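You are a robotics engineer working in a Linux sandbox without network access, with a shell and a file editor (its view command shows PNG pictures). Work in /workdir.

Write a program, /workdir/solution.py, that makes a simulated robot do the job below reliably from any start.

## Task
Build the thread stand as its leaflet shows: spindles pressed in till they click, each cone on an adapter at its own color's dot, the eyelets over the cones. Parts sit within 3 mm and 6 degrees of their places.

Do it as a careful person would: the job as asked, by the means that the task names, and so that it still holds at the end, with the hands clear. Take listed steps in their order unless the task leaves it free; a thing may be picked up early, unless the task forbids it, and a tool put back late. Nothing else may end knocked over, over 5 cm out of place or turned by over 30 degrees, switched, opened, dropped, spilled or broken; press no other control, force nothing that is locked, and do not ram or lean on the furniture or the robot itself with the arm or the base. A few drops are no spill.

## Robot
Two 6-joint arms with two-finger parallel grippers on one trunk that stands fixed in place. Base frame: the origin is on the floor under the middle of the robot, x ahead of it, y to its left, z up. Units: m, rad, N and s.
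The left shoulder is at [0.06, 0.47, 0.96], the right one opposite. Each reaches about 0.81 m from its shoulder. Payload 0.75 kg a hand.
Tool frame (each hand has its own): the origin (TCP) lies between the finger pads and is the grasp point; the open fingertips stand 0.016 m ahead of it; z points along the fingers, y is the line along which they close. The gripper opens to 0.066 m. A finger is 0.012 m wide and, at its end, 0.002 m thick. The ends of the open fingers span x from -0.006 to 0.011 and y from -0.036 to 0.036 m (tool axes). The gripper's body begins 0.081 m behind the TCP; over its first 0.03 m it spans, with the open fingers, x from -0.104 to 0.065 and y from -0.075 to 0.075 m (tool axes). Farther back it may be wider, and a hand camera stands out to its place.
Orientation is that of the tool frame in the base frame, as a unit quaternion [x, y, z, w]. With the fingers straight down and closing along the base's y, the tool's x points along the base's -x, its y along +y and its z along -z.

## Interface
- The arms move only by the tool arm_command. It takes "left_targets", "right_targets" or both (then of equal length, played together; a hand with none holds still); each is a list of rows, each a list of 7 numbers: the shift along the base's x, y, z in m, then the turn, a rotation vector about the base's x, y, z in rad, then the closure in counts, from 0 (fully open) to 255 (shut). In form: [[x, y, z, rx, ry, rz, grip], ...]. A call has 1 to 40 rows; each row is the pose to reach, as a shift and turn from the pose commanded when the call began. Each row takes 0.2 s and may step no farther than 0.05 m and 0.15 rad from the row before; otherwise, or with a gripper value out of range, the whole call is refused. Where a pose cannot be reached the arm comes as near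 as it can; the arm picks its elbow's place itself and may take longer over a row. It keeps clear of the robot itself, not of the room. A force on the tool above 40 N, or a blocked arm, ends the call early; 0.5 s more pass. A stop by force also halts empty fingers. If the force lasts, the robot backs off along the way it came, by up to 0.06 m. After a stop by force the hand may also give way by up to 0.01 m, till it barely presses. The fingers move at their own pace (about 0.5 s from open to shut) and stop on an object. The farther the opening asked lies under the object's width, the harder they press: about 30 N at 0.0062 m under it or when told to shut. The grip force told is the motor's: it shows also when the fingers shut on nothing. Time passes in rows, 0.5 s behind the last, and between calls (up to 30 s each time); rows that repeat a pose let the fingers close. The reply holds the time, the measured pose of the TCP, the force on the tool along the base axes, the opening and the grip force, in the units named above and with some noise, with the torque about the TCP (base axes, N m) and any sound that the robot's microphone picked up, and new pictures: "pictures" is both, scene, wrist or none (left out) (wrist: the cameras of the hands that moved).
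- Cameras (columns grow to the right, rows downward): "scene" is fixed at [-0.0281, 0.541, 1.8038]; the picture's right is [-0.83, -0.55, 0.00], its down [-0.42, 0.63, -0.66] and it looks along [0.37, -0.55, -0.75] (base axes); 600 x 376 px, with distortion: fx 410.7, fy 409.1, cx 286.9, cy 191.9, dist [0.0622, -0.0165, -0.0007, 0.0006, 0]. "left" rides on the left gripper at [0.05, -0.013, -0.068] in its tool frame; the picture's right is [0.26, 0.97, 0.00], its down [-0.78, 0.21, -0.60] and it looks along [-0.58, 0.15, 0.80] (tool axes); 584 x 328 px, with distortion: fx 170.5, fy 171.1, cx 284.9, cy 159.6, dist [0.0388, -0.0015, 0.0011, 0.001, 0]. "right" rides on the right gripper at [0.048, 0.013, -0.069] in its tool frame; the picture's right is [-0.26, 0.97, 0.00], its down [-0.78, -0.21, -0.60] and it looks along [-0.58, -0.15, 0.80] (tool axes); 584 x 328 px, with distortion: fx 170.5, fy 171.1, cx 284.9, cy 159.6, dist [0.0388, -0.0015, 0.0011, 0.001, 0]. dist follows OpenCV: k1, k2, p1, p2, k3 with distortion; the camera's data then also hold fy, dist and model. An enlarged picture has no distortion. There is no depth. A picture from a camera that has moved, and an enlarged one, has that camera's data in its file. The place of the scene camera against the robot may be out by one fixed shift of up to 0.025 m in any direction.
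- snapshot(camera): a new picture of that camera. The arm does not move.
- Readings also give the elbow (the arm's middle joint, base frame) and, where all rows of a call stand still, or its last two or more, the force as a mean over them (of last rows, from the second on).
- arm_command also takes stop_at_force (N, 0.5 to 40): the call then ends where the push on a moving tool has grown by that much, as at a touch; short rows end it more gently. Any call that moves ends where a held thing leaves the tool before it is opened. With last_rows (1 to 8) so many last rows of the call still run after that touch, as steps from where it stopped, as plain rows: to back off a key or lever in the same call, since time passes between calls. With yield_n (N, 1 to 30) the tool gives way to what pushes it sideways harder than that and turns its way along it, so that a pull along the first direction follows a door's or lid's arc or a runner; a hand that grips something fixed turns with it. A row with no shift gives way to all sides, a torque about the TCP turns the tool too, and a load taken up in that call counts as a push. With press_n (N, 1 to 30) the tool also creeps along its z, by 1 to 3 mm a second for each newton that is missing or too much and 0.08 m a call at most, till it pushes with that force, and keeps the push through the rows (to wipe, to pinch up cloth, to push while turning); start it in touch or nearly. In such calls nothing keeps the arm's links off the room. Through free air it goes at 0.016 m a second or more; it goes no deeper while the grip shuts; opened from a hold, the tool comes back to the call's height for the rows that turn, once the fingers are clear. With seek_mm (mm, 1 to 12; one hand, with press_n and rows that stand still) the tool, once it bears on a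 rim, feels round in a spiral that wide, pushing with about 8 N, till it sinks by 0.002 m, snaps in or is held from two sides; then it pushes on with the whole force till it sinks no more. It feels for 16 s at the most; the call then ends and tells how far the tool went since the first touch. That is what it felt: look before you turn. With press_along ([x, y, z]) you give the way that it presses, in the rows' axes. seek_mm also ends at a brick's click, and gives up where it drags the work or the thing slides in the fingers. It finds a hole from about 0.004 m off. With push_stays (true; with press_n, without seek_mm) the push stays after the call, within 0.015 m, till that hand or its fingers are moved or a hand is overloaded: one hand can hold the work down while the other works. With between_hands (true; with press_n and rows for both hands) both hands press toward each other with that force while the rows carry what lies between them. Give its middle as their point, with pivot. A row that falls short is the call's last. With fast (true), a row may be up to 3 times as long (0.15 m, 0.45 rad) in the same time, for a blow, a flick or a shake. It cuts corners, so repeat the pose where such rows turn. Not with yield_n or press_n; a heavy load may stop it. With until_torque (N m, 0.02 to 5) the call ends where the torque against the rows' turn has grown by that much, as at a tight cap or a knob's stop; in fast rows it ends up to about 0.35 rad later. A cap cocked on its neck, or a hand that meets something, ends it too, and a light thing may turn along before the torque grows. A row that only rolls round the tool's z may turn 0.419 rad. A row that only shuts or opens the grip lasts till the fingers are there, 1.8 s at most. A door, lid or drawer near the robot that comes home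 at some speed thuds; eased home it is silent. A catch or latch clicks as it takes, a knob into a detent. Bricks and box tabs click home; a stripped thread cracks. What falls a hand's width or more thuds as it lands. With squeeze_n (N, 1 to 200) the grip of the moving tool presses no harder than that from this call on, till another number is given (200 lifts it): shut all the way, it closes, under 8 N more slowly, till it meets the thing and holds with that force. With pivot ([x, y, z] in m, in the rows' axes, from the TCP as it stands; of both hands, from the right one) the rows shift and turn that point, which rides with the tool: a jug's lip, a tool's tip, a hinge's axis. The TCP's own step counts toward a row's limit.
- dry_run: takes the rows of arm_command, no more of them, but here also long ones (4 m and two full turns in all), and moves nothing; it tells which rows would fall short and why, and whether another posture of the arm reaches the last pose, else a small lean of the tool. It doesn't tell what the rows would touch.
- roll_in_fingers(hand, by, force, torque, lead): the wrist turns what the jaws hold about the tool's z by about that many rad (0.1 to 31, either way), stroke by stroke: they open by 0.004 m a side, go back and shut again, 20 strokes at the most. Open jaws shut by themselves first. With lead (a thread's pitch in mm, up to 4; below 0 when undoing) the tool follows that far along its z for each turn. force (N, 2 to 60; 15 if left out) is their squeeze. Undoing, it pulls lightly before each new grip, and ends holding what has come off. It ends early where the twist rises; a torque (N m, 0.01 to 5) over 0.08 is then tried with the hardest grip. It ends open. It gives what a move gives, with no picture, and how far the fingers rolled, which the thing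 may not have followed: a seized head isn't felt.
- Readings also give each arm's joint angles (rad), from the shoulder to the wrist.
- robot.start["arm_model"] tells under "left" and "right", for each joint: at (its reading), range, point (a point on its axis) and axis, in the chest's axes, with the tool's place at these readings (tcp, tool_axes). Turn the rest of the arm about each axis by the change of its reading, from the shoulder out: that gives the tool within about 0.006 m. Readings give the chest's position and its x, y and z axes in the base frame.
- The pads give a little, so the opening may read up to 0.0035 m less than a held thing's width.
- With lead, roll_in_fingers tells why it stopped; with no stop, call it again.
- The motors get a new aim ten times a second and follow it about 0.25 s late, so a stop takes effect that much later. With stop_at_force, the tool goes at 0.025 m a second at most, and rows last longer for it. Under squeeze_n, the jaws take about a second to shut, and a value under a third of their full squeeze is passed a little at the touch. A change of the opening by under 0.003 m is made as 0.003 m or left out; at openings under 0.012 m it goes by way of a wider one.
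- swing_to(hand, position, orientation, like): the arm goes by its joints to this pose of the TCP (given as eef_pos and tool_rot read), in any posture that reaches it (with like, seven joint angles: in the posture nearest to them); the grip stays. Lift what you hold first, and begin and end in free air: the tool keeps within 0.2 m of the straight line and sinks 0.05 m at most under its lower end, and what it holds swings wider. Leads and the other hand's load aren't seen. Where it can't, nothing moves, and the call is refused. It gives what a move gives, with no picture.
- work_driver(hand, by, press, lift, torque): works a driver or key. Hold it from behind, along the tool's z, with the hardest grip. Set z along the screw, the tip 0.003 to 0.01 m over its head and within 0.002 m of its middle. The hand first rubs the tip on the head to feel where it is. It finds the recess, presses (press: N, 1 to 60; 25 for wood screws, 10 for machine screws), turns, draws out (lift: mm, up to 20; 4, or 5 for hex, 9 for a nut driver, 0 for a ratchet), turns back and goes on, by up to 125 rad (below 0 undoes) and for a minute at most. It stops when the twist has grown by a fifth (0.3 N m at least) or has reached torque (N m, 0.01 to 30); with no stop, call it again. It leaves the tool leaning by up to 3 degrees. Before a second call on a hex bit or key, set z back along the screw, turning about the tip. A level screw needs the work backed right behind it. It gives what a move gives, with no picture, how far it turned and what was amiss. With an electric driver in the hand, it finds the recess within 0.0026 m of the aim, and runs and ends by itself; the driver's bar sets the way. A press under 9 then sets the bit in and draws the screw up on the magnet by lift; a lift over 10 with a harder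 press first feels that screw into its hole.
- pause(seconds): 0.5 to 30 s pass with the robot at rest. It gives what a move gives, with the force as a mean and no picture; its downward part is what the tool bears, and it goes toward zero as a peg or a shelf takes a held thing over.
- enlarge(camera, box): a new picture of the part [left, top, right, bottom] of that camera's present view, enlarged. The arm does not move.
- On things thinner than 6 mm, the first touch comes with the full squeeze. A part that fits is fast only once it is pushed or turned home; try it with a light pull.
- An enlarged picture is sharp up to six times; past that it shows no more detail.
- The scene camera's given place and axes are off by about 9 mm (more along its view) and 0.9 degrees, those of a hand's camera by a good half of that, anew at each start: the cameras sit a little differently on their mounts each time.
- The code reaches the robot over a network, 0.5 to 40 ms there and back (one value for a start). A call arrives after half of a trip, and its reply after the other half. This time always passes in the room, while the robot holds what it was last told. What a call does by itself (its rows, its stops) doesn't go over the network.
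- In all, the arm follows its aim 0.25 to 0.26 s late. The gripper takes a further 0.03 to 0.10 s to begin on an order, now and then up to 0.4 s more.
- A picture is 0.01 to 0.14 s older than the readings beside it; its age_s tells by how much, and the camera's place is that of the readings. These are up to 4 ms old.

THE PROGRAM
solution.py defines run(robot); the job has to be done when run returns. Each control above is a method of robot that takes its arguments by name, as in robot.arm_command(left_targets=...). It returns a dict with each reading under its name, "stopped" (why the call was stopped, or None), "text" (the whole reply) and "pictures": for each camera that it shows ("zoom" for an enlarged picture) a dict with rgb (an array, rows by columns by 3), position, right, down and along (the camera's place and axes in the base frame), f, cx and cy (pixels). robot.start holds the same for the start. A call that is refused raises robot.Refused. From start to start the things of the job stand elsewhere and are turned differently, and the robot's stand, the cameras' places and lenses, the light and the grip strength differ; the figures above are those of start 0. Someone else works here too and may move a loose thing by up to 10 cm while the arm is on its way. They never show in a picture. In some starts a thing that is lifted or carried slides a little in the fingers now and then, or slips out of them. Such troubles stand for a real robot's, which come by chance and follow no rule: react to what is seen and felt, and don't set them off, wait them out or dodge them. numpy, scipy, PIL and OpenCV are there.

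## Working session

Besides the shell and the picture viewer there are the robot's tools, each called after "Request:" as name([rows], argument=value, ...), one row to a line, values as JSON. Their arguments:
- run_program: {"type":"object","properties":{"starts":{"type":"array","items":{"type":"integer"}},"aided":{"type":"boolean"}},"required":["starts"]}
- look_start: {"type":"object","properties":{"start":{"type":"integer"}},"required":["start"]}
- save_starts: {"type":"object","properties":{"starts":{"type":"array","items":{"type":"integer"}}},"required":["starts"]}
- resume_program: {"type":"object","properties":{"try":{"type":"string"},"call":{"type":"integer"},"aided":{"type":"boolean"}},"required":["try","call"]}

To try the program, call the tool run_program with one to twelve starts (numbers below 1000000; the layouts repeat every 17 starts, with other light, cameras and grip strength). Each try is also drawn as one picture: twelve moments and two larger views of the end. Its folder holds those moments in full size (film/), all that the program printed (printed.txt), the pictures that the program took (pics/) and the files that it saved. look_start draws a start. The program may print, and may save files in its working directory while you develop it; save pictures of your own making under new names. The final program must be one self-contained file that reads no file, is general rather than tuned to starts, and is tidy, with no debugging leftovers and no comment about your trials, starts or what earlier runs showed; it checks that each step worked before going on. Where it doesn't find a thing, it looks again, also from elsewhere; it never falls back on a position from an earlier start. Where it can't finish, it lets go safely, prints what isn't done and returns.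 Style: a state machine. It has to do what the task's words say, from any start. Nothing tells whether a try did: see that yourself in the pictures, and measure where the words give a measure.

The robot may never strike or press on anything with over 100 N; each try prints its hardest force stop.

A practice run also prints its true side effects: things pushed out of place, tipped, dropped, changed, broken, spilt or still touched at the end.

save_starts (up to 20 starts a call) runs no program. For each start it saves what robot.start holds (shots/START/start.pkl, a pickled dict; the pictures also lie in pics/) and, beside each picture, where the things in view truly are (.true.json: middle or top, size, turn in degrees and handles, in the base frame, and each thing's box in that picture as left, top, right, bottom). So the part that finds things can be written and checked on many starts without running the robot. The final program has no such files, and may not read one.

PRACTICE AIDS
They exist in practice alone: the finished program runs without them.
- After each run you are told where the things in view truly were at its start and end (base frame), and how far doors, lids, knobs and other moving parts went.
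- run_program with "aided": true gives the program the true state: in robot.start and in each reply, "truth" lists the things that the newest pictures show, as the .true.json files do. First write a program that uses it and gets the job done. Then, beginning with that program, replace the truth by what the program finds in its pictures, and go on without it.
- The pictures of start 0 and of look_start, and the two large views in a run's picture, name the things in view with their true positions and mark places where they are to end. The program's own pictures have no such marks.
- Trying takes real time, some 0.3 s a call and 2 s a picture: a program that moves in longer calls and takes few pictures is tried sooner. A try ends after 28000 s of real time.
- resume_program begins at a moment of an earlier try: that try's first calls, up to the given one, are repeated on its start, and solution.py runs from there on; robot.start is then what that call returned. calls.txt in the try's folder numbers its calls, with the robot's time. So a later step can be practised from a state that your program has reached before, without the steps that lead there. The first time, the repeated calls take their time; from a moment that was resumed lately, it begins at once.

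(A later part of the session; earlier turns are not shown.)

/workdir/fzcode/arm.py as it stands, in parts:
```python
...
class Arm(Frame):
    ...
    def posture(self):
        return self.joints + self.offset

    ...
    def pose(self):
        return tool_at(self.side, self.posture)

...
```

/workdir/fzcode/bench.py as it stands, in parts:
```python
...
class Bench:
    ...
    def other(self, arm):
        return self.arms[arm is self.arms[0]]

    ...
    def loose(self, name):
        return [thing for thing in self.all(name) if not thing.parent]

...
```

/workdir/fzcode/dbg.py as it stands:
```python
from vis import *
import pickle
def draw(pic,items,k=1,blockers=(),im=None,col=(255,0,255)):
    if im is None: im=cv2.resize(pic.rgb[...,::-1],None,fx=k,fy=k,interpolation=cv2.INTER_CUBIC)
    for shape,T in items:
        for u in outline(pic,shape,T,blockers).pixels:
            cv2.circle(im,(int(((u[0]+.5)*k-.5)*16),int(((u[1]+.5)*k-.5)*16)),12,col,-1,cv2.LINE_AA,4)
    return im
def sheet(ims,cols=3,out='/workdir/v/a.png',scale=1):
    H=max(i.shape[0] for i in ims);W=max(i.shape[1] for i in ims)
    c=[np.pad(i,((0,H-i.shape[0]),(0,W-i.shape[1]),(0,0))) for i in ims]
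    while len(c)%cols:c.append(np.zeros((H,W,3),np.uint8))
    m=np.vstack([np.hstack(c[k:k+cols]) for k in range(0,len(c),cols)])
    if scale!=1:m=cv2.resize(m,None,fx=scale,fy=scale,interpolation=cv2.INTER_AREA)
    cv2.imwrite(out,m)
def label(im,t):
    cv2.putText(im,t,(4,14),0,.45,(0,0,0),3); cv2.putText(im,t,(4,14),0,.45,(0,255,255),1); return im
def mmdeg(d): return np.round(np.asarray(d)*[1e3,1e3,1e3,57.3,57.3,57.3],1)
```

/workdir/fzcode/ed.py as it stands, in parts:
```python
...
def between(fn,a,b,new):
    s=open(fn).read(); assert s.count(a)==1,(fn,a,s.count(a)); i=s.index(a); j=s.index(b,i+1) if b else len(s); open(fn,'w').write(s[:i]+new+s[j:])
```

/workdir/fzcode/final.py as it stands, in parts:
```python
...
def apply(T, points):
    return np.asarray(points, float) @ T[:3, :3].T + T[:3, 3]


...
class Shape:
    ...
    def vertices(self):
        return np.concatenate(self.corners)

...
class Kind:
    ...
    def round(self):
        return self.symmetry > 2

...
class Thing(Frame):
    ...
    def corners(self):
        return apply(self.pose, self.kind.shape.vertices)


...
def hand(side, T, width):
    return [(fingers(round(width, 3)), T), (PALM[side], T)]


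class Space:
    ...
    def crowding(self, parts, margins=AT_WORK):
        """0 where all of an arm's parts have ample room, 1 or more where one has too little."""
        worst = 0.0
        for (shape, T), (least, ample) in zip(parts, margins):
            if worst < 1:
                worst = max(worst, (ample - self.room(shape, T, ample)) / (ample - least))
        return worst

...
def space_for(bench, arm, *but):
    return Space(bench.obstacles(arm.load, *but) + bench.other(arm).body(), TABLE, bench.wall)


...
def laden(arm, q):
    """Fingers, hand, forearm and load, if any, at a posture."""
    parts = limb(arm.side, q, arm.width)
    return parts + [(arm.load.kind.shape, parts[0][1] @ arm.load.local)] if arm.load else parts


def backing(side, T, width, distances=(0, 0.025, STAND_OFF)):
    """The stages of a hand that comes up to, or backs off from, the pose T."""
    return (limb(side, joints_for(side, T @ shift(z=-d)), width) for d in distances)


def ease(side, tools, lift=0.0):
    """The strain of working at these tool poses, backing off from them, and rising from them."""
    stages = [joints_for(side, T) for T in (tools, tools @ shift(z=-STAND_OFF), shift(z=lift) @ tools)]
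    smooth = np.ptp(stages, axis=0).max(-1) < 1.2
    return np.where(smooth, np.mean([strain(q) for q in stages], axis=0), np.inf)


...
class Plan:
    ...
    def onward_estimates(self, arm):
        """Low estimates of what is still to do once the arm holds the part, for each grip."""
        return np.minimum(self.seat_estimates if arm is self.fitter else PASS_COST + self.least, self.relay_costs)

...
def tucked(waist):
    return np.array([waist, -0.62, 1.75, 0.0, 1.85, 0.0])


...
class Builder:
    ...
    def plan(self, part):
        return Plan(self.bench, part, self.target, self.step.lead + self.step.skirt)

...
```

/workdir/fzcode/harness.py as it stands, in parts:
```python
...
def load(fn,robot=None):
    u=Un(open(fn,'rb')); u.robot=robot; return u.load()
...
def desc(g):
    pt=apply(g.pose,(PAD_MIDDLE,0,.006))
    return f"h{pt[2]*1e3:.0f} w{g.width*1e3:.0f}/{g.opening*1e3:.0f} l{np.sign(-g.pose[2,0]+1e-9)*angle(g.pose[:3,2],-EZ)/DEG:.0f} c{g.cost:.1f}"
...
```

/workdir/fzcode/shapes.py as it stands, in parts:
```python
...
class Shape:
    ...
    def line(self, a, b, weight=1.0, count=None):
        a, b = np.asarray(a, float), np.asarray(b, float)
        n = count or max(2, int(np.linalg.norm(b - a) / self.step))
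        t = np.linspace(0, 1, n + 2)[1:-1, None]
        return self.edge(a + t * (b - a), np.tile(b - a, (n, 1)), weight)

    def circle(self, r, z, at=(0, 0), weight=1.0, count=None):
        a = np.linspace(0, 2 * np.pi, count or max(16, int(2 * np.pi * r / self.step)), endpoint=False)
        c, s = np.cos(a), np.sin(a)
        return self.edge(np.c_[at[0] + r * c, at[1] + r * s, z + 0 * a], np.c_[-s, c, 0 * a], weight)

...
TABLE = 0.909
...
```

View /workdir/v/a.png

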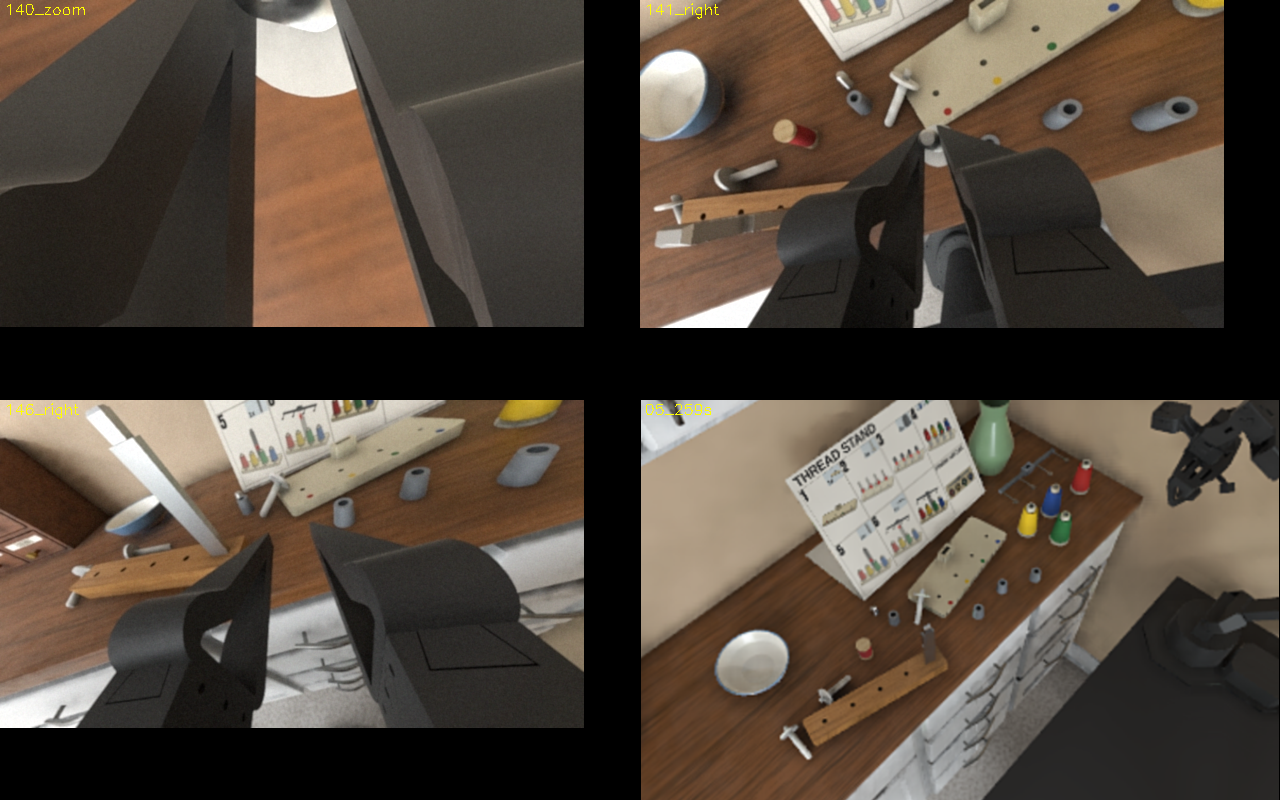

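```bash
cd /workdir/dev; cat fuzz.py paper.py; ls ../data/fz | tr '\n' ' '; grep -n -B3 -A1 "MAKE_ROOM no\|ROUTE-FAIL" ../v/fz0.txt | cut -c1-200 | head -70
```

```text
"""paper runs on made-up layouts: fuzz.py from to"""
import paper as PP
from paper import *
def room(b,t,T):
    return Space([o.solid for o in b.things if o is not t]).room(t.kind.shape,T,.05)
def mutate(B,rng):
    b=B.bench; f=b.front; U=rng.uniform
    gone=shift(0,0,5)
    for t in b.all('spindle'): t.local=gone
    def jiggle(ts,dx,dy,dyaw,least):
        old=[t.local for t in ts]; c=old[0][:3,3]
        for t in ts: t.local=gone
        for _ in range(50):
            M=shift(*(c+(U(-dx,dx),U(-dy,dy),0)))@flat(0,0,0,U(-dyaw,dyaw)*DEG)@shift(*-c)
            if all(room(b,t,M@T)>least and apply(M@T,t.kind.shape.vertices)[:,0].min()>f+.012 for t,T in zip(ts,old)): break
        else: M=np.eye(4)
        for t,T in zip(ts,old): t.local=M@T
    jiggle([b.one('rack'),b.one('mast')],.03,.02,10,.01); jiggle([b.one('base')],.02,.02,8,.012)
    if rng.random()<.3: t=b.one('bar'); m=t.middle; t.local=flat(2*m[0],2*m[1],0,np.pi)@t.local
    jiggle([b.one('bar')],.015,.015,4,.01)
    for t in b.things:
        if t.kind.name=='adapter': jiggle([t],.025,.025,0,.012)
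        if 'cone' in t.kind.name: jiggle([t],.025,.025,0,.015)
    rack=b.one('rack'); R=rack.pose
    if (inv(R)@b.one('mast').pose)[1,3]>0: R=R@rack.kind.twins[1]
    modes=[rng.choice(3,p=(.27,.55,.18)) for _ in range(4)]
    for mode,t,h in sorted(zip(modes,b.all('spindle'),RACK_HOLES),key=lambda x:x[0]):
        H=R@shift(*h)
        if mode==0: t.local=H; continue
        for k in range(3000):
            T=flat(H[0,3]+U(-.07,.11),H[1,3]+U(-.1,.09),0,U(-np.pi,np.pi))@t.kind.resting(102 if mode==1 or k>2500 else 70); r=room(b,t,T)
            if apply(T,t.kind.shape.ball[0])[0]<f+.012 or apply(T,t.kind.shape.vertices)[:,0].min()<f-.01: continue
            if mode==2 and k<=2500:
                if 0<r<.002 and rack.kind.shape.distance(apply(inv(rack.pose)@T,[(0,0,z) for z in np.arange(.03,.064,.003)])).min()<.0075: break
            elif r>.001: break
        t.local=T
_load=PP.load
def run1(seed):
    rng=np.random.default_rng(seed)
    def load(fn): B=_load(fn); mutate(B,rng); save(B,f'../data/fz/{seed}.pkl'); return B
    PP.load=load; PP.save=lambda B,fn:save(B,f'../data/fz/fail{seed}_{B.steps.index(B.step)}.pkl')
    print(f'#### seed {seed}'); PP.paper(seed%17)
if __name__=='__main__':
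    os.makedirs('../data/fz',exist_ok=True)
    for s in range(int(sys.argv[1]),int(sys.argv[2])):
        try: run1(s)
        except Exception: traceback.print_exc(file=sys.stdout); OUT.clear()
"""dry run of the real state machine on recorded surveys with perfect moves and no pictures"""
from harness import *
import harness
OUT=[]
def follow(s,postures,free=True): s.joints=postures[-1]-s.offset; return True
def open_to(s,w):
    s.closure=SHUT if w==0 else 0; s.width=s.want if w==0 else w
def push(s,q,p,f): s.clicked=True; return True
Arm.follow=follow; Arm.open_to=open_to; Arm.push=push; Arm.relax=lambda s:True
Arm.strokes=0; Arm.come_down=lambda s,T:s.glide(T); Arm.sink=lambda s,d:s.glide(shift(z=-d)@s.pose)
Camera.take=lambda s,points=None:None
for n in ('review','track','measure','look_for','study','panorama','in_view'): setattr(Bench,n,lambda *a,**k:True)
Builder.sight=lambda s,c:setattr(s.part,'quality',1) or True; Builder.height_doubt=0
H0=Builder.take_hold
def take_hold(s,arm,g):
    arm.want=g.width; OUT.append(f'{arm.side[0].upper()}:{desc(g)}'); return H0(s,arm,g)
Builder.take_hold=take_hold
def timed(cls,name,tag):
    f=getattr(cls,name)
    def g(*a,**k):
        t=time.process_time(); r=f(*a,**k); t=time.process_time()-t
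        if tag=='route':
            if r is None: OUT.append('ROUTE-FAIL')
            if t>2: OUT.append(f'route {t:.0f}s')
        elif tag!='pick' or t>2 or r is not a[1]: OUT.append(f'{tag} {r.cost:.1f}'+(f'{r.choice[:2,3]} yaw{yaw_of(r.choice)/DEG:.0f}' if tag=='LAY' and r.choice is not None else f'{r.choice[0][:3,3]-(a[0].bench.front,0,TABLE)}' if tag=='pass' and r.choice else '')+(f' {t:.0f}s' if t>2 else ''))
        return r
    setattr(cls,name,g)
timed(Plan,'laying','LAY'); timed(Plan,'picking','pick'); timed(Plan,'passing','pass'); timed(job,'route','route')
L0=Builder.line_up
def line_up(s):
    r=L0(s); a=s.holder; OUT.append(f'seat {s.plan(s.part).seating(a.grip).cost:.1f} q{np.round(a.posture,1)}'.replace('  ',' ')); return r
Builder.line_up=line_up
def paper(L,only=None):
    Plan.pass_costs.clear()
    B=load(f'../data/sv{L}.pkl'); B.state=State.NEXT_STEP; B.steps=leaflet_steps([s.name.split()[0] for s in B.steps[8:12]]); lines=[f'== L{L}']; t0=time.process_time()
    while B.state is not State.END:
        try:
            if len(OUT)>22: raise Setback('LOOP')
            B.state=getattr(B,B.state.name.lower())()
        except Setback as e:
            OUT.append(f'!!! {B.state.name} {e}'); save(B,f'../data/fail{L}_{B.steps.index(B.step)}.pkl')
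            part=B.part or next(iter(B.bench.loose(B.step.name)),None) or Thing(B.bench.belief,KINDS[B.step.name],np.eye(4),spread(0,0))
            for a in B.bench.arms: a.load=None; a.joints=B.rest_posture(a)-a.offset
            part.put(B.step.seat,spread(0,0),B.host); B.step.part=part; B.state=State.NEXT_STEP
        if B.state is State.NEXT_STEP and OUT: lines.append(f'{B.step.name[:7]:7} '+' '.join(OUT)); OUT.clear()
    print('\n'.join(lines)+f'\ncpu {time.process_time()-t0:.0f}',flush=True)
if __name__=='__main__':
    from multiprocessing import Pool
    with Pool(2) as P: P.map(paper,[int(a) for a in sys.argv[1:]] or range(17),1)
0.pkl 1.pkl 10.pkl 11.pkl 12.pkl 13.pkl 14.pkl 15.pkl 16.pkl 17.pkl 18.pkl 19.pkl 2.pkl 20.pkl 21.pkl 22.pkl 23.pkl 24.pkl 25.pkl 26.pkl 27.pkl 28.pkl 29.pkl 3.pkl 30.pkl 31.pkl 32.pkl 33.pkl 34.pkl 35.pkl 36.pkl 37.pkl 38.pkl 4.pkl 5.pkl 6.pkl 7.pkl 8.pkl 9.pkl fail12_3.pkl fail16_3.pkl fail27_0.pkl fail29_3.pkl fail4_3.pkl fail5_1.pkl fail8_3.pkl 71-spindle pick 5.7 pick 5.7 12s L:h24 w11/25 l105 c0.9 pass 2.3[ 0.13 -0.11  0.15] 3s R:h50 w11/25 l30 c1.4 seat 0.2 q[ 0.7 0.5 1.2 0.1 1. -0.2]
72-spindle pick 9.0 pick 7.3 21s L:h26 w11/25 l-60 c1.1 pass 3.2[0.08 0.11 0.1 ] R:h54 w11/25 l45 c1.9 seat 0.5 q[ 0.5 0.3 1.7 0.4 0.5 -0.6]
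73-spindle pick 6.7 L:h2 w4/18 l90 c2.6 pass 1.3[ 0.1  -0.09  0.11] 4s R:h31 w11/25 l15 c0.5 seat 0.1 q[ 0.5 0.4 1.3 0.  1.2 -0.1]
74:spindle pick 11.9 L:h102 w8/22 l-45 c2.1 LAY 6.5[ 0.53 -0.02] yaw-96 !!! MAKE_ROOM no spindle is within sight and reach
75-adapter pick 2.0 pick 2.0 R:h19 w22/36 l30 c1.3 seat 0.7 q[ 0.7 0.5 1.1 -0.1 1.  0.2]
--
86-#### seed 5
87-== L5
88-spindle pick 7.2 2s pick 7.2 27s pick 6.2 3s L:h16 w11/25 l-75 c0.8 pass 3.2[ 0.08 -0.1   0.12] 5s R:h51 w11/25 l45 c1.4 seat 0.4 q[ 0.6 0.6 1.2 0.1 0.6 -0.2]
89:spindle pick 7.1 pick 7.1 4s L:h24 w11/25 l105 c0.9 ROUTE-FAIL !!! PICK there is no free way for the left hand
90-spindle pick 6.9 5s L:h19 w11/25 l60 c1.7 pass 3.3[ 0.08 -0.03  0.11] R:h54 w11/25 l45 c1.9 seat 0.5 q[ 0.4 0.3 1.6 0.5 0.5 -0.6]
--
139-spindle pick 5.7 3s L:h24 w11/25 l105 c0.9 pass 1.9[0.13 0.02 0.12] 3s R:h50 w11/25 l30 c1.3 seat 0.2 q[ 0.7 0.3 1.5 -0.  0.8 0.1]
140-spindle pick 6.5 pick 6.4 L:h2 w4/18 l90 c2.5 pass 1.6[0.17 0.02 0.11] 20s R:h40 w11/25 l30 c0.9 seat 0.2 q[ 0.5 0.2 1.6 0.1 0.7 -0.1]
141-spindle pick 5.5 L:h24 w11/25 l105 c0.9 pass 1.7[0.16 0.03 0.12] 2s R:h50 w11/25 l0 c1.4 seat 0.0 q[ 0.4 0.5 1.1 -0.  1.5 0.1]
142:spindle pick 11.8 L:h102 w8/22 l-45 c2.0 LAY 8.2[ 0.6  -0.07] yaw-102 !!! MAKE_ROOM no spindle is within sight and reach
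143-adapter pick 1.6 pick 1.6 R:h19 w22/36 l15 c1.2 seat 0.5 q[ 0.6 0.5 1.1 0.1 1.3 -0.2]
--
207-spindle pick 7.4 30s pick 6.2 pick 6.2 3s L:h19 w11/25 l-60 c1.2 pass 2.9[0.14 0.1  0.18] 2s R:h50 w11/25 l30 c1.4 seat 0.2 q[ 0.6 0.6 1.  0.  1. -0.1]
208-spindle pick 7.1 5s pick 6.5 3s L:h2 w4/18 l90 c2.6 pass 2.0[ 0.09 -0.05  0.12] 18s R:h31 w11/25 l30 c0.6 seat 0.2 q[ 0.6 0.5 1.3 -0.1 0.8 0.2]
209-spindle pick 7.1 5s L:h19 w11/25 l60 c1.7 pass 3.5[0.15 0.02 0.18] R:h54 w11/25 l45 c1.9 seat 0.5 q[ 0.6 0.2 1.7 -0.6 0.5 0.8]
210:spindle pick 12.0 L:h102 w8/22 l-45 c2.1 LAY 7.0[ 0.57 -0.05] yaw-96 !!! MAKE_ROOM no spindle is within sight and reach
211-adapter pick 2.0 R:h19 w22/36 l30 c1.3 seat 0.7 q[ 0.7 0.6 0.9 -0.1 1.1 0.3]
--
275-spindle pick 5.3 5s L:h26 w11/25 l105 c0.4 pass 2.4[0.18 0.04 0.12] 8s R:h50 w11/25 l15 c1.4 seat 0.1 q[ 0.7 0.6 1.  0.  1.3 -0. ]
276-spindle pick 5.5 3s L:h16 w11/25 l-75 c0.7 pass 2.0[0.13 0.11 0.11] R:h50 w11/25 l15 c1.4 seat 0.1 q[ 0.6 0.4 1.2 0.  1.2 -0.2]
277-spindle pick 5.8 L:h24 w11/25 l105 c0.9 pass 2.1[0.19 0.05 0.14] 6s R:h50 w11/25 l0 c1.4 seat 0.0 q[ 0.5 0.5 1.1 -0.  1.5 0. ]
278:spindle pick 11.9 L:h102 w8/22 l-45 c2.0 LAY 9.9[0.53 0.41] yaw178 !!! MAKE_ROOM no spindle is within sight and reach
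279-adapter pick 1.7 R:h19 w22/36 l15 c1.2 seat 0.5 q[ 0.7 0.6 0.9 0.  1.4 -0. ]
--
459-cpu 40
460-#### seed 27
461-== L10
462:spindle pick 5.4 3s pick 3.3 pick 1.9 R:h24 w11/25 l45 c0.8 ROUTE-FAIL !!! LINE_UP there is no free way for the right hand
463-spindle pick 5.4 pick 3.3 R:h35 w11/25 l-45 c1.6 seat 0.6 q[0.3 0.5 1.4 0.8 1.5 1.2]
--
496-spindle pick 7.5 17s pick 5.6 L:h16 w11/25 l-75 c0.8 pass 2.0[0.11 0.11 0.11] R:h50 w11/25 l30 c1.4 seat 0.2 q[ 0.6 0.6 1.  0.  1. -0. ]
497-spindle pick 7.1 L:h54 w11/25 l60 c2.0 pass 3.1[ 0.11 -0.05  0.13] R:h19 w11/25 l-45 c1.3 seat 0.6 q[ 0.8 0.6 1.3 -0.8 1.1 -1.6]
498-spindle pick 12.0 2s L:h2 w4/14 l90 c4.6 pass 1.5[ 0.07 -0.06  0.1 ] 20s R:h31 w11/25 l15 c0.6 seat 0.1 q[ 0.4 0.5 1.2 -0.  1.2 0.1]
499:spindle pick 12.0 L:h102 w8/22 l-45 c2.1 LAY 10.0[0.5  0.41] yaw174 !!! MAKE_ROOM no spindle is within sight and reach
500-adapter pick 2.0 R:h19 w22/36 l30 c1.3 seat 0.7 q[ 0.7 0.6 0.9 -0.2 1.1 0.3]
```

```bash
cd /workdir/dev; cat > topv.py <<'E'
"""top view of pickled states: topv.py files -> v/a.png"""
from harness import *
def view(B,x0=None,y0=-0.25,y1=0.45,S=900):
    b=B.bench; x0=b.front-.03; W=int((y1-y0)*S); H=int(.36*S)
    im=np.full((H,W,3),60,np.uint8); px=lambda P:np.c_[(y1-P[:,1])*S,H-(P[:,0]-x0)*S]
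    cv2.line(im,(0,H-int(.03*S)),(W,H-int(.03*S)),(0,0,255),1)
    col=dict(base=(170,200,200),rack=(40,120,200),spindle=(255,255,255),mast=(200,160,120),leaflet=(120,120,120),adapter=(150,150,150))
    for t in sorted(b.things,key=lambda t:t.corners[:,2].max()):
        P=apply(t.pose,t.kind.shape.cloud); P=P[np.argsort(P[:,2])]
        for p,z in zip(px(P),P[:,2]): cv2.circle(im,tuple(p.astype(int).tolist()),2,tuple(float(c*min(1,.6+8*(z-TABLE))) for c in col.get(t.kind.name,(90,170,90))),-1)
    return im
if __name__=='__main__':
    sheet([label(view(load(f)),f.split('/')[-1]) for f in sys.argv[1:]],2)
E
python topv.py ../data/fz/fail{4,8,12,16,29}_3.pkl ../data/fz/fail5_1.pkl ../data/fz/fail27_0.pkl; cat kin.py; sed -n 140,257p shapes.py
```

```text
from geo import *

# ---------------------------------------------------------------- kinematics

UPPER_ARM = np.array([0.0596, 0.0, 0.3])
FOREARM = 0.3
HAND = 0.1997
SHOULDER = {"left": np.array([0.06, 0.47, 0.96]), "right": np.array([0.06, -0.47, 0.96])}
# The joints' ranges, drawn in to keep off a straight elbow and a straight wrist.
JOINT_LOW = np.array([-1.9, -1.3, 0.55, -2.9, 0.22, -2.9])
JOINT_HIGH = np.array([1.9, 1.12, 2.6, 2.9, 2.12, 2.9])


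def turn(i, j, a):
    """Rotations by the angles a that take axis i toward axis j."""
    R = np.tile(np.eye(3), np.shape(a) + (1, 1))
    R[..., i, i] = R[..., j, j] = np.cos(a)
    R[..., j, i], R[..., i, j] = np.sin(a), -np.sin(a)
    return R


def chain(side, q):
    """A point on each joint's axis, the axes and the tool's pose at the joint angles q."""
    shoulder = SHOULDER[side]
    waist = turn(0, 1, q[0])
    upper = waist @ turn(2, 0, q[1])
    fore = upper @ turn(2, 0, q[2])
    fork = fore @ turn(0, 1, q[3])
    tool = fork @ turn(2, 0, q[4]) @ turn(0, 1, q[5])
    elbow = shoulder + upper @ UPPER_ARM
    wrist = elbow + fore[:, 2] * FOREARM
    return (np.array([shoulder, shoulder, elbow, wrist, wrist, wrist]),
            np.array([EZ, waist[:, 1], waist[:, 1], fore[:, 2], fork[:, 1], tool[:, 2]]),
            pose(tool, wrist + tool[:, 2] * HAND))


def tool_at(side, q):
    return chain(side, q)[2]


def jacobian(side, q, point):
    points, axes, _ = chain(side, q)
    return np.c_[np.cross(axes, point - points), axes].T


def joints_for(side, T):
    """Elbow-up joint angles for one tool pose or an array of them; `strain` tells whether they will do."""
    x, y, z = np.moveaxis(T[..., :3, 3] - T[..., :3, 2] * HAND - SHOULDER[side], -1, 0)
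    out, upper = np.hypot(x, y), np.linalg.norm(UPPER_ARM)
    crook = np.arctan2(UPPER_ARM[0], UPPER_ARM[2])
    bend = np.arccos(np.clip((out ** 2 + z ** 2 - upper ** 2 - FOREARM ** 2) / (2 * upper * FOREARM), -1, 1))
    lift = np.arctan2(out, z) - np.arctan2(FOREARM * np.sin(bend), upper + FOREARM * np.cos(bend))
    waist = np.arctan2(y, x)
    W = turn(2, 0, -lift - bend) @ turn(0, 1, -waist) @ T[..., :3, :3]
    return np.stack([waist, lift - crook, bend + crook, np.arctan2(W[..., 1, 2], W[..., 0, 2]),
                     np.arccos(np.clip(W[..., 2, 2], -1, 1)), np.arctan2(W[..., 2, 1], -W[..., 2, 0])], -1)


def strain(q):
    """How awkward a posture is: near zero when easy, above one near a limit, infinite beyond it."""
    room = np.minimum(q - JOINT_LOW, JOINT_HIGH - q)
    cramp = 1.5 * np.maximum(1 - room / 0.35, 0) ** 2 + 12 * np.maximum(1 - room / 0.05, 0) ** 2
    cost = cramp.sum(-1) + 0.1 * q[..., 3] ** 2 + 0.05 * q[..., 5] ** 2
    return np.where((room > 0).all(-1), cost, np.inf)
TABLE = 0.909
PLATE_TOP = 0.018
HOLES = [np.array([-0.0139, y, PLATE_TOP]) for y in (0.099, 0.033, -0.033, -0.099)]
DOTS = [np.array([-0.0427, hole[1], 0.0185]) for hole in HOLES]
SOCKET_FLOOR, SOCKET_DEPTH = np.array([0.0342, 0.0, 0.006]), 0.032
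RACK_TOP = 0.028
RACK_HOLES = [np.array([0.0, y, RACK_TOP]) for y in (0.111, 0.053, -0.005, -0.063)]
RACK_SLOT = np.array([0.0, -0.118, 0.006])
PEG, FLANGE, SPINDLE_TOP = 0.011, 0.004, 0.064
ADAPTER_TOP = 0.026
MAST_SHOULDER, MAST_TOP = 0.140, 0.158
FINGERTIP = np.array([0.0035, 0.0, 0.016])
OPEN = 0.066


def base_shape():
    s = Shape(5.0, 8.0).box(100, 264, 4, 18, corner=8).box(21.5, 38, 18, 38, (34.2, 0), 3)
    s.outline(100, 264, 18, corner=9).outline(100, 264, 4, corner=9, weight=0.4)
    for hole, dot in zip(HOLES, DOTS):
        s.circle(4.2, 18, hole[:2] / MM, count=20).circle(4.95, 18.5, dot[:2] / MM, count=20)
    return s.outline(21.5, 38, 38, (34.2, 0), 3, 0.6, 8).outline(8.8, 24.9, 38, (34.2, 0), count=8)


def rack_shape():
    s = Shape(4.0, 5.0).box(48, 290, 0, 28, corner=4)
    return s.outline(48, 290, 28, corner=5).outline(48, 290, 0, corner=5, weight=0.4)


def spindle_shape():
    s = Shape(1.5, 3.0).frustum(4, -10, 4, 0).frustum(3, -11, 4, -10, wall=False).frustum(18, 0, 18, 4)
    s.frustum(5.5, 4, 5.5, 61).frustum(5.5, 61, 3.6, 64)
    return s.circle(3, -11, weight=0.4).circle(18, 0).circle(18, 4).circle(3.6, 64, weight=0.6)


def adapter_shape():
    s = Shape(1.5, 3.0).frustum(12.6, 0, 10.4, 26).circle(12.6, 0).circle(10.4, 26)
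    return s.circle(5.9, 26).circle(5.9, 0)


def cone_shape():
    s = Shape(2.5, 4.0).frustum(23, 0, 23, 3).frustum(22, 3, 16.1, 70).frustum(16.1, 70, 15, 72, wall=False)
    s.painted = slice(1, 2)
    s.frustum(10.5, 72, 9.6, 82).circle(23, 0).circle(16.1, 70, weight=0.4)
    return s.circle(10.5, 72, weight=0.6).circle(9.6, 82).circle(6.35, 82).circle(13.3, 0)


def mast_shape():
    s = Shape(2.0, 4.0).box(8, 24, 0, 140).box(8, 14, 140, 156)
    s.solid(np.r_[box_corners((-4, -7, 156), (4, 7, 156)), box_corners((-2.8, -5.8, 158), (2.8, 5.8, 158))])
    s.uprights(8, 24, 2, 140).outline(8, 24, 140, count=10).uprights(8, 14, 140, 156)
    return s.outline(8, 14, 156, count=8).outline(5.6, 11.6, 158, count=8).outline(5, 21, 0, count=6)


def bar_shape():
    s = Shape(3.0, 4.0).box(20, 32, 0, 16, corner=2).box(10, 208, 0, 6)
    for z in (0, 16):
        s.outline(19.8, 31.8, z, corner=2, count=8).outline(8.6, 14.8, z, count=6)
    s.outline(9.9, 208, 6.3).outline(9.9, 208, 0.2, weight=0.5)
    for hole in HOLES:
        at = (-48.1, hole[1] / MM)
        s.frustum(6, 2, 6, 4.3, at, wall=False).box(38, 2.6, 2, 4.3, (-24, at[1]))
        s.circle(6, 4.3, at).circle(2.9, 4.3, at, count=10)
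        for d in (-1.35, 1.35):
            s.line((-41, at[1] + d, 3.3), (-8, at[1] + d, 3.3), 0.6)
    return s


def turned_shape(step, *profile):
    """A round thing from its (radius, height) pairs."""
    s = Shape(step, 2 * step)
    for low, high in zip(profile, profile[1:]):
        s.frustum(*low, *high)
    return s.circle(*profile[0]).circle(*profile[-1])


def leaflet_shape():
    s = Shape(8.0, 20.0).solid([(x, y, z) for x, z in ((-93, 0), (96, 0), (42, 265)) for y in (-210, 210)])
    for x, z in ((-93, 0), (42, 265)):
        s.line((x, -210, z), (x, 210, z))
    return s.line((-93, -210, 0), (42, -210, 265)).line((-93, 210, 0), (42, 210, 265))


@lru_cache(maxsize=None)
def finger_shape(tenths):
    """Both fingers in the tool's frame, with the tips so many tenths of a mm apart."""
    s = Shape(1.5, 4.0)
    for side in (-1, 1):
        def corner(near, outer, back):
            return (3.5 + (5 + 0.2 * back if near else -5 - 0.355 * back),
                    side * (tenths / 20 + (1.8 + 0.45 * back if outer else 0.1 * back)), 16 - back)
        root = [(x, side * (tenths / 20 + y), z) for x, z in ((-27, -56), (26, -56), (-17, -81), (17, -81))
                for y in (7, 29)]
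        s.solid([corner(near, outer, back) for near in (0, 1) for outer in (0, 1) for back in (0, 52)])
        s.solid([corner(near, outer, 52) for near in (0, 1) for outer in (0, 1)] + root)
        for near, outer, weight in ((0, 0, 1), (0, 1, 1), (1, 1, 1), (1, 0, 0.5)):
            s.line(corner(near, outer, 0), corner(near, outer, 30), weight)
        s.line(corner(0, 0, 0), corner(1, 0, 0), 2.0, 8)
    return s


def fingers(width):
    return finger_shape(int(round(width / MM * 10)))


def palm_shape(side):
    """The rest of the hand: rail, hand camera, motor, the large camera on its stalk, and the wrist."""
    s = Shape(grain=8.0).box(44, 154, -113, -81).box(50, 24, -94, -68, (43, 13 if side == "right" else -13))
    s.box(70, 40, -150, -108, (-12, 0)).box(40, 20, -140, -118, (-58, 0)).box(60, 60, -225, -150)
    return s.solid([(x, y, z) for x, z in ((-104, -97), (-118, -122), (-78, -143), (-62, -118)) for y in (-27, 27)])


BASE, RACK, SPINDLE, ADAPTER = base_shape(), rack_shape(), spindle_shape(), adapter_shape()
CONE, MAST, BAR = cone_shape(), mast_shape(), bar_shape()
LEAFLET, VASE = leaflet_shape(), turned_shape(5.0, (36, 0), (55, 65), (47, 110), (25, 155), (35, 201))
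DISH, SPOOL = turned_shape(5.0, (32, 0), (58, 18), (70, 42)), turned_shape(2.0, (14, 0), (14, 42))
THIMBLE = turned_shape(1.5, (10, 0), (8, 18), (5, 22))
LINK = Shape(grain=15.0).frustum(45, -40, 45, 320)
PALM = {side: palm_shape(side) for side in ("left", "right")}
```

View /workdir/v/a.png

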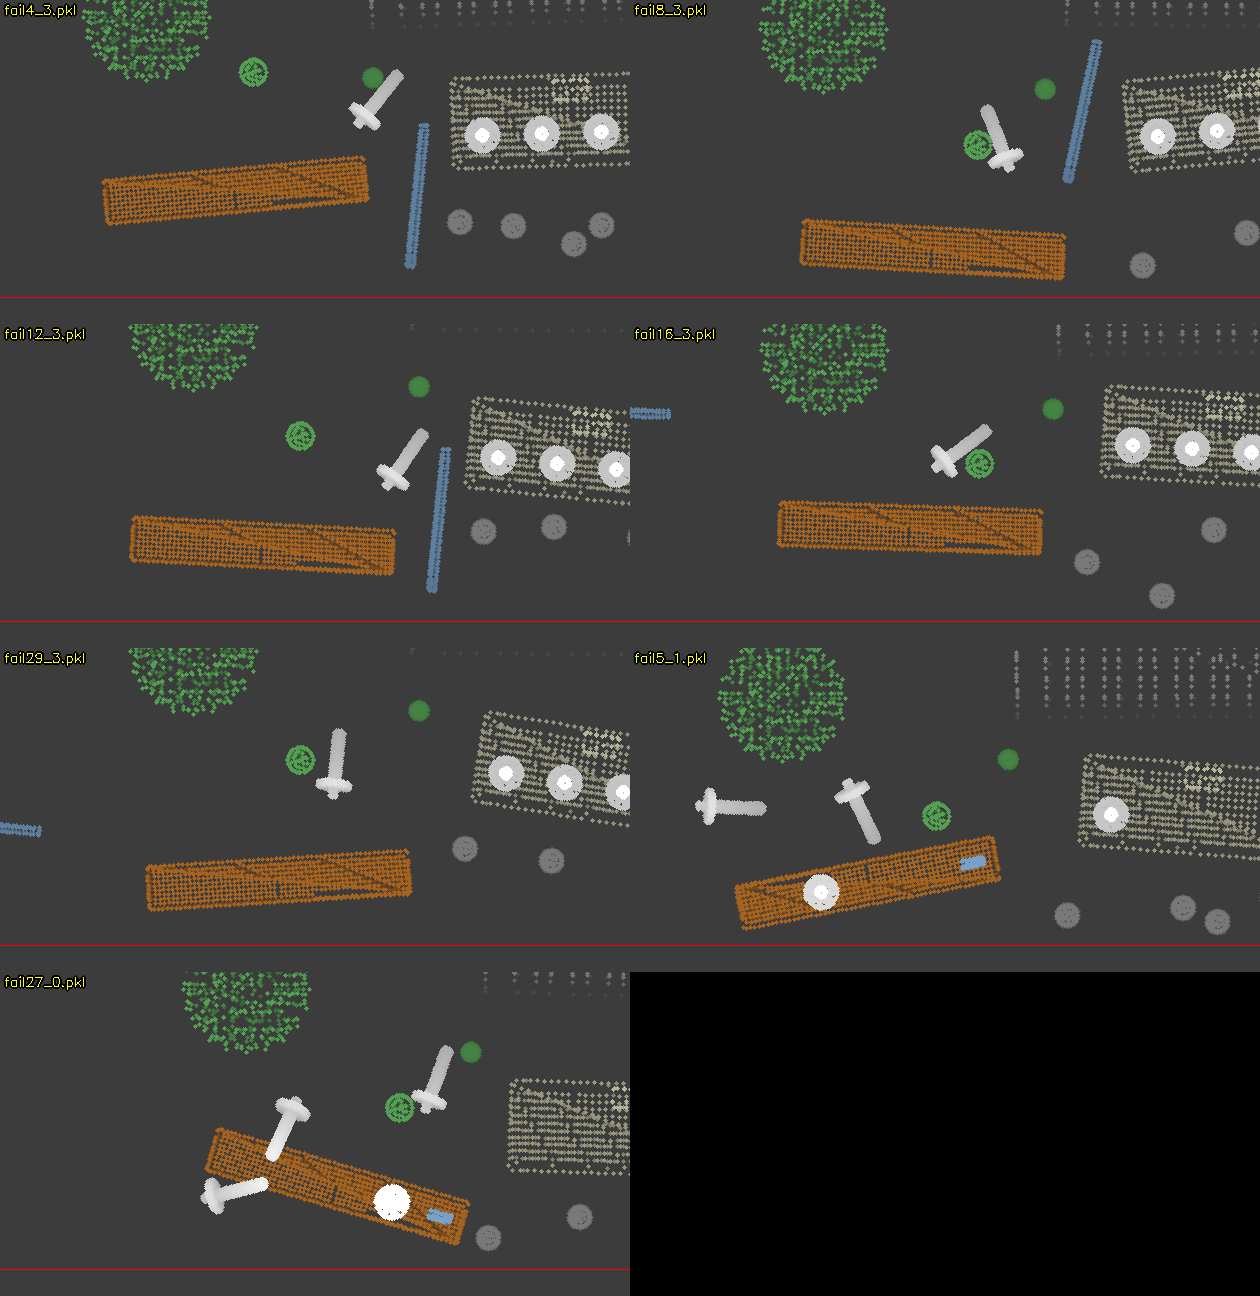

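```bash
cd /workdir/dev; cat > dg.py <<'E'
from harness import *
from collections import Counter
def worst(space,names,stages):
    w=(0,'')
    for si,parts in enumerate(stages):
        for pi,((shape,T),(least,ample)) in enumerate(zip(parts,AT_WORK)):
            _,y,z=apply(T,shape.vertices).min(0)
            rs=[(z-TABLE,'table')]+[(between(shape,T,*s,ample),n) for s,n in zip(space.solids,names)]
            r,n=min(rs)
            if r-least<w[0]: w=(r-least,f'{n}/{"FPA"[pi]}{si}')
    return w
for f in sys.argv[1:]:
    B=load(f); b=B.bench; B.step=B.due
    for part in b.loose('spindle'):
        P=B.plan(part); tools=part.pose@P.poses; names=[t.kind.name for t in b.things if t is not part]+['corner']
        print(f,part.middle,part.pose[:3,2],'front',round(b.front,3))
        for arm in b.arms:
            e=ease(arm.side,tools,LIFT); low=np.array([(tools[...,2,:3]@s.vertices.T).min(-1)+tools[...,2,3]-TABLE for s,_ in hand('right',tools,.025)])
            ok=np.isfinite(e)&(low[0]>-.002)&(low[1]>0); on=P.onward_estimates(arm); out=[]
            for k,j in np.argwhere(ok):
                g=P.grips[k]; w=worst(P.space,names,backing(arm.side,tools[k,j],g.opening))
                out.append((-w[0],f'{desc(g)} roll{np.arcsin(tools[k,j,2,1])/DEG:.0f} e{e[k,j]:.1f} on{on[k]:.0f} {w[0]/MM:.1f} {w[1]}'))
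            print('  ',arm.side,ok.sum(),[s for _,s in sorted(out)[:4]])
E
python dg.py ../data/fz/fail{4,8,12,16,29}_3.pkl
```

```text
../data/fz/fail4_3.pkl [0.56 0.03 0.92] [ 0.76 -0.61 -0.21] front 0.339
   left 10 ['h31 w11/25 l135 c2.4 roll-15 e0.2 on3 -4.3 thimble/F0', 'h38 w11/21 l135 c2.7 roll0 e1.7 on3 -4.4 thimble/F0', 'h38 w11/21 l135 c2.7 roll15 e3.3 on3 -4.4 thimble/F0', 'h40 w11/25 l135 c1.1 roll0 e3.4 on3 -4.6 thimble/F0']
   right 41 ['h24 w11/19 l105 c1.7 roll44 e0.3 on3 -2.5 mast/F0', 'h31 w11/21 l105 c2.7 roll44 e0.2 on3 -3.3 mast/F0', 'h17 w11/21 l90 c3.0 roll44 e0.2 on2 -3.8 mast/F0', 'h25 w11/21 l-90 c3.0 roll-44 e0.3 on2 -4.0 spindle/P1']
../data/fz/fail8_3.pkl [0.49 0.04 0.92] [ 0.91  0.35 -0.21] front 0.312
   left 241 ['h2 w4/14 l90 c4.2 roll-12 e0.0 on3 -2.7 spool/F0', 'h2 w4/14 l90 c4.1 roll-12 e0.0 on3 -3.2 spool/F0', 'h2 w4/12 l90 c3.4 roll-12 e0.0 on3 -3.3 spool/F0', 'h2 w4/12 l90 c3.2 roll-12 e0.0 on3 -3.8 spool/F0']
   right 12 ['h22 w11/21 l120 c2.8 roll29 e0.4 on4 -4.3 spool/F0', 'h30 w11/21 l-120 c3.8 roll-29 e0.9 on3 -4.4 spool/F0', 'h24 w11/19 l120 c2.7 roll29 e0.5 on4 -5.2 spool/F0', 'h30 w11/21 l-120 c3.8 roll-44 e1.2 on3 -5.2 spindle/P2']
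../data/fz/fail12_3.pkl [0.56 0.   0.92] [ 0.81 -0.55 -0.21] front 0.379
   left 1 ['h49 w11/25 l150 c2.5 roll0 e0.1 on3 -12.5 rack/P0']
   right 69 ['h22 w11/21 l120 c2.8 roll44 e0.2 on3 -3.9 mast/F0', 'h30 w11/21 l-120 c3.9 roll-44 e0.1 on3 -5.3 mast/F0', 'h24 w11/19 l-105 c3.1 roll-44 e0.1 on2 -6.0 adapter/P0', 'h23 w11/21 l-105 c3.5 roll-44 e0.1 on2 -6.1 mast/F0']
../data/fz/fail16_3.pkl [0.5  0.08 0.92] [ 0.58 -0.79 -0.21] front 0.304
   left 87 ['h22 w11/21 l120 c2.8 roll-29 e0.0 on3 -1.1 spool/F0', 'h24 w11/19 l120 c2.7 roll-29 e0.0 on3 -1.8 spool/F0', 'h30 w11/21 l-120 c3.8 roll29 e4.3 on3 -3.2 spool/F0', 'h39 w11/21 l120 c2.8 roll-29 e0.3 on3 -3.2 spool/F0']
   right 62 ['h2 w4/14 l90 c5.2 roll-12 e0.5 on2 -6.0 spool/F0', 'h2 w4/14 l90 c6.2 roll-12 e0.6 on2 -6.3 spool/F0', 'h2 w4/12 l90 c5.2 roll-12 e0.5 on2 -6.3 spool/F0', 'h2 w4/14 l90 c5.7 roll-12 e0.5 on2 -6.6 spool/F0']
../data/fz/fail29_3.pkl [0.58 0.08 0.92] [ 0.97 -0.1  -0.21] front 0.379
   left 50 ['h38 w11/21 l-135 c5.9 roll0 e0.8 on3 -5.3 spool/F0', 'h31 w11/25 l135 c2.4 roll0 e0.5 on3 -5.8 spool/F0', 'h2 w4/12 l90 c3.2 roll-12 e3.9 on3 -6.9 spool/F0', 'h2 w4/14 l90 c4.2 roll-12 e2.1 on3 -7.5 spool/F0']
   right 0 []
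```

```bash
cd /workdir/dev; cat > dr.py <<'E'
from harness import *
from dg import worst
E
sed -i 's/^for f in sys.argv\[1:\]:/for f in sys.argv[1:] if __name__=="__main__" else []:/' dg.py; cat >> dr.py <<'E'
import paper
R0=job.route
def route2(bench,arm,goal):
    r=R0(bench,arm,goal)
    if r is None:
        print('from',arm.posture,'to',goal,'other',bench.other(arm).posture)
        sp=space_for(bench,arm); names=[t.kind.name for t in bench.things if t is not arm.load]+['corner','oF','oP','oU','oA']
        for n,q in (('start',arm.posture),('goal',goal),('tuck0',tucked(arm.posture[0])),('tuck1',tucked(goal[0]))): print(n,sp.crowding(laden(arm,q),ON_THE_WAY),worst(sp,names,[laden(arm,q)]))
        for n,a,b in (('out',arm.posture,tucked(arm.posture[0])),('over',tucked(arm.posture[0]),tucked(goal[0])),('in',tucked(goal[0]),goal)):
            print(n,[(round(sp.crowding(laden(arm,q),ON_THE_WAY),1),worst(sp,names,[laden(arm,q)])[1]) for q in np.linspace(a,b,14)])
    return r
job.route=route2
for f in sys.argv[1:]:
    B=load(f)
    try: getattr(B,B.state.name.lower())()
    except Setback as e: print(e)
E
python dr.py ../data/fz/fail5_1.pkl ../data/fz/fail27_0.pkl
```

```text
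from [ 0.9  -0.62  1.75  0.    1.85  0.  ] to [-0.22  0.74  0.68 -0.05  1.71  1.39] other [ 0.   -0.62  1.75  0.    1.85  0.  ]
start 0.0 (0, '')
goal 0.5793199921685261 (0, '')
tuck0 0.0 (0, '')
tuck1 0.0 (0, '')
out [(0.0, ''), (0.0, ''), (0.0, ''), (0.0, ''), (0.0, ''), (0.0, ''), (0.0, ''), (0.0, ''), (0.0, ''), (0.0, ''), (0.0, ''), (0.0, ''), (0.0, ''), (0.0, '')]
over [(0.0, ''), (0.0, ''), (0.0, ''), (0.0, ''), (0.0, ''), (0.0, ''), (0.0, ''), (0.0, ''), (0.0, ''), (0.0, ''), (0.0, ''), (0.0, ''), (0.0, ''), (0.0, '')]
in [(0.0, ''), (0.0, ''), (0.0, ''), (0.0, ''), (0.0, ''), (0.0, ''), (0.0, ''), (0.0, ''), (0.0, ''), (0.0, ''), (0.0, ''), (np.float64(0.5), ''), (np.float64(1.0), 'corner/P0'), (np.float64(0.6), '')]
there is no free way for the left hand
from [ 1.24  0.79  0.71 -0.79  1.59  1.49] to [ 0.49  0.19  1.78  0.84  0.74 -1.3 ] other [ 0.89 -0.62  1.75 -0.01  1.82 -0.04]
start 0.5936390188247188 (0, '')
goal 0.43478260869565255 (0, '')
tuck0 0.0 (0, '')
tuck1 0.0 (0, '')Traceback (most recent call last):
  File "/workdir/dev/dr.py", line 17, in <module>
    try: getattr(B,B.state.name.lower())()
         ~~~~~~~~~~~~~~~~~~~~~~~~~~~~~~~^^
  File "/workdir/dev/paper.py", line 31, in line_up
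    r=L0(s); a=s.holder; OUT.append(f'seat {s.plan(s.part).seating(a.grip).cost:.1f} q{np.round(a.posture,1)}'.replace('  ',' ')); return r
  File "/workdir/dev/job.py", line 158, in line_up
    self.go(arm, self.tool_over_seat(step.lead + step.skirt + HOVER))
    ~~~~~~~^^^^^^^^^^^^^^^^^^^^^^^^^^^^^^^^^^^^^^^^^^^^^^^^^^^^^^^^^^
  File "/workdir/dev/job.py", line 364, in go
    way = route(self.bench, arm, goal) if np.isfinite(strain(goal)) else None
          ~~~~~^^^^^^^^^^^^^^^^^^^^^^^
  File "/workdir/dev/dr.py", line 12, in route2
    print(n,[(round(sp.crowding(laden(arm,q),ON_THE_WAY),1),worst(sp,names,[laden(arm,q)])[1]) for q in np.linspace(a,b,14)])
                                                            ~~~~~^^^^^^^^^^^^^^^^^^^^^^^^^
  File "/workdir/dev/dg.py", line 10, in worst
    if r-least<w[0]: w=(r-least,f'{n}/{"FPA"[pi]}{si}')
                                       ~~~~~^^^^
IndexError: string index out of range
```

```bash
cd /workdir/dev; cat rp.py | head -60; grep -n "^def \|^class \|    def " vis.py geo.py; sed -n '/^def fit/,$p' vis.py
```

```text
"""offline replay of recorded runs: replay(run,call) -> builder positioned at the state that holds that call"""
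from harness import *
import harness,json
class Diverged(Exception): pass
class Replay(Rec):
    def __init__(s,d,n):
        s.d=d; s.n=n; s.Refused=Diverged
        s.calls={int(l.split()[0]):l.split()[3] for l in open(d+'/calls.txt') if l[0].isdigit()}
        pics=sorted((f for f in glob.glob(d+'/pics/*.png') if '/000_' not in f),key=lambda f:int(f.split('/')[-1].split('_')[0]))
        s.pics=dict(zip([k for k,v in s.calls.items() if v!='arm_command'],pics))
        s.moves={m[0]:m for m in pickle.load(open(d+'/moves.pkl','rb'))[0]}
        s.lines={int(m[1]):(float(m[2])*1e-3,m[3]) for l in open(d+'/log.txt') if (m:=re.match(r'#(\d+) \w \d+ rows.* w(\S+) (.*)',l))}
    def data(s,n):
        f=s.pics[n]; return dict(json.load(open(f[:-4]+'.json')),rgb=cv2.imread(f)[...,::-1])
    def arm_command(s,**k):
        s.n+=1
        if s.n not in s.moves: raise Diverged(s.n)
        m=s.moves[s.n]; w,t=s.lines[s.n]
        return {m[1]+'_joint angles':m[3],m[1]+'_grip_width':w,m[1]+'_eef_pos':m[4],'stopped':m[6],'text':t.strip()}
    def snapshot(s,camera,box=None):
        s.n+=1
        if s.n not in s.pics: raise Diverged(s.n)
        return {'pictures':{camera:s.data(s.n),'zoom':s.data(s.n)}}
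    enlarge=snapshot
def rdir(run): return sorted(glob.glob(f'/workdir/runs/{run}*'))[0]
def states(run):
    out={}
    for f in sorted(glob.glob(rdir(run)+'/st/*.pkl'),key=os.path.getmtime): out[int(f.split('/')[-1][:4])]=f
    return out
def at(run,call):
    S=states(run); n=max(k for k in S if k<call); R=Replay(rdir(run),n); return load(S[n],R),R
CASES=[]
def hook(R):
    def measure(s,picture,thing,blockers,seen=None):
        picture.pose=s.pose; H,doubt=s.belief.relation(thing,s); doubt=1.5*doubt+thing.kind.model_doubt; T=thing.pose; P=s.pose
        f=M0(s,picture,thing,blockers,seen)
        if seen is None and picture.width<700: CASES.append(dict(run=R.d,n=R.n,cam=s.name,P=P,cast=picture.cast.copy(),kind=thing.kind,T=T,doubt=doubt,blockers=[b for b in blockers],ok=bool(f),on=type(thing.parent).__name__))
        return f
    Camera.measure=measure
M0=Camera.measure
def cases(run,call):
    B,R=at(run,call); hook(R); CASES.clear()
    try: B.advance()
    except Diverged as e: print('diverged',e)
    return list(CASES)
_R={}
def picture(c):
    if c['run'] not in _R: _R[c['run']]=Replay(c['run'],0)
    p=Picture(_R[c['run']].data(c['n'])); p.pose=c['P']; p.cast=c['cast']; return p
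def refit(c,p=None,k=1):
    p=p or picture(c); f=fit(p,c['kind'].shape,c['kind'].paint,c['T'],c['doubt']*k,c['blockers']); d=gap(f.pose,c['T'])
    return p,f,d@np.linalg.solve(c['doubt']*k,d)
def show(c,p,f,chi):
    im=draw(p,[(c['kind'].shape,c['T'])],blockers=c['blockers'],col=(0,0,255)); im=draw(p,[(c['kind'].shape,f.pose)],blockers=c['blockers'],im=im,col=(0,255,0))
    return label(im,f"{c['run'][-3:]}#{c['n']} {c['kind'].name} {c['ok']} sh{f.share:.2f} cov{f.cover:.2f} sup{f.support:.0f} chi{chi:.0f}")
vis.py:19:class Picture:
vis.py:22:    def __init__(self, data):
vis.py:34:    def eye(self):
vis.py:38:    def light(self):
vis.py:43:    def tone(self):
vis.py:48:    def table_tone(self):
vis.py:54:    def likeness(self, paint):
vis.py:62:    def silhouette(self, shape, T):
vis.py:71:    def project(self, points):
vis.py:83:    def rays(self, pixels):
vis.py:88:    def on_level(self, pixels, z):
vis.py:92:    def footprint(self, step):
vis.py:97:    def over(self, front, back, right):
vis.py:103:    def inside(self, pixels, margin=0):
vis.py:106:    def find_edges(self, pixels, normals, reach):
vis.py:123:    def edge_map(self, scale):
vis.py:141:    def edge_score(self, pixels, bins, scale):
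vis.py:148:def sample(image, pixels):
vis.py:156:def mosaic(whole, parts, region):
vis.py:162:    def warped(picture, image, border):
vis.py:179:def lens(f, centre):
vis.py:183:def grown(mask, pixels):
vis.py:187:def hidden_by(blockers, eye, points, slack=0.7 * MM):
vis.py:209:def leverage_at(offset, axes):
vis.py:217:def spread(shifts, turns, axes=np.eye(3), pivot=(0, 0, 0)):
vis.py:224:def outline(picture, shape, T, blockers):
vis.py:236:def leverage(picture, line, origin):
vis.py:243:def core_in_view(picture, shape, T, blockers):
vis.py:248:def search(picture, shape, paint, T, cov, blockers, keep=3):
vis.py:282:def distinct(items, places, scores, apart, count):
vis.py:291:def refine(picture, shape, paint, T, prior, cov, blockers):
vis.py:312:def fit(picture, shape, paint, T, cov, blockers, keep=3):
vis.py:320:def merit(found):
geo.py:12:def unit(v):
geo.py:17:def rot(vector):
geo.py:21:def rotvec(R):
geo.py:25:def pose(R=None, p=(0, 0, 0)):
geo.py:33:def shift(x=0.0, y=0.0, z=0.0):
geo.py:37:def inv(T):
geo.py:41:def apply(T, points):
geo.py:45:def moved(T, d):
geo.py:50:def gap(T, S):
geo.py:55:def flat(x, y, z, yaw=0.0):
geo.py:59:def yaw_of(T):
geo.py:63:def along(axis, p=(0, 0, 0)):
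geo.py:70:def box_corners(low, high):
def fit(picture, shape, paint, T, cov, blockers, keep=3):
    """The shape's pose near T that suits the picture best, with the evidence for it."""
    stiff = np.linalg.inv(cov)
    fits = [refine(picture, shape, paint, start, T, cov, blockers)
            for start in search(picture, shape, paint, T, cov, blockers, keep)]
    return max(fits, key=lambda f: merit(f) - 0.5 * gap(f.pose, T) @ stiff @ gap(f.pose, T))


def merit(found):
    return found.support * (found.share * (found.cover + 0.2)) ** 0.5
```

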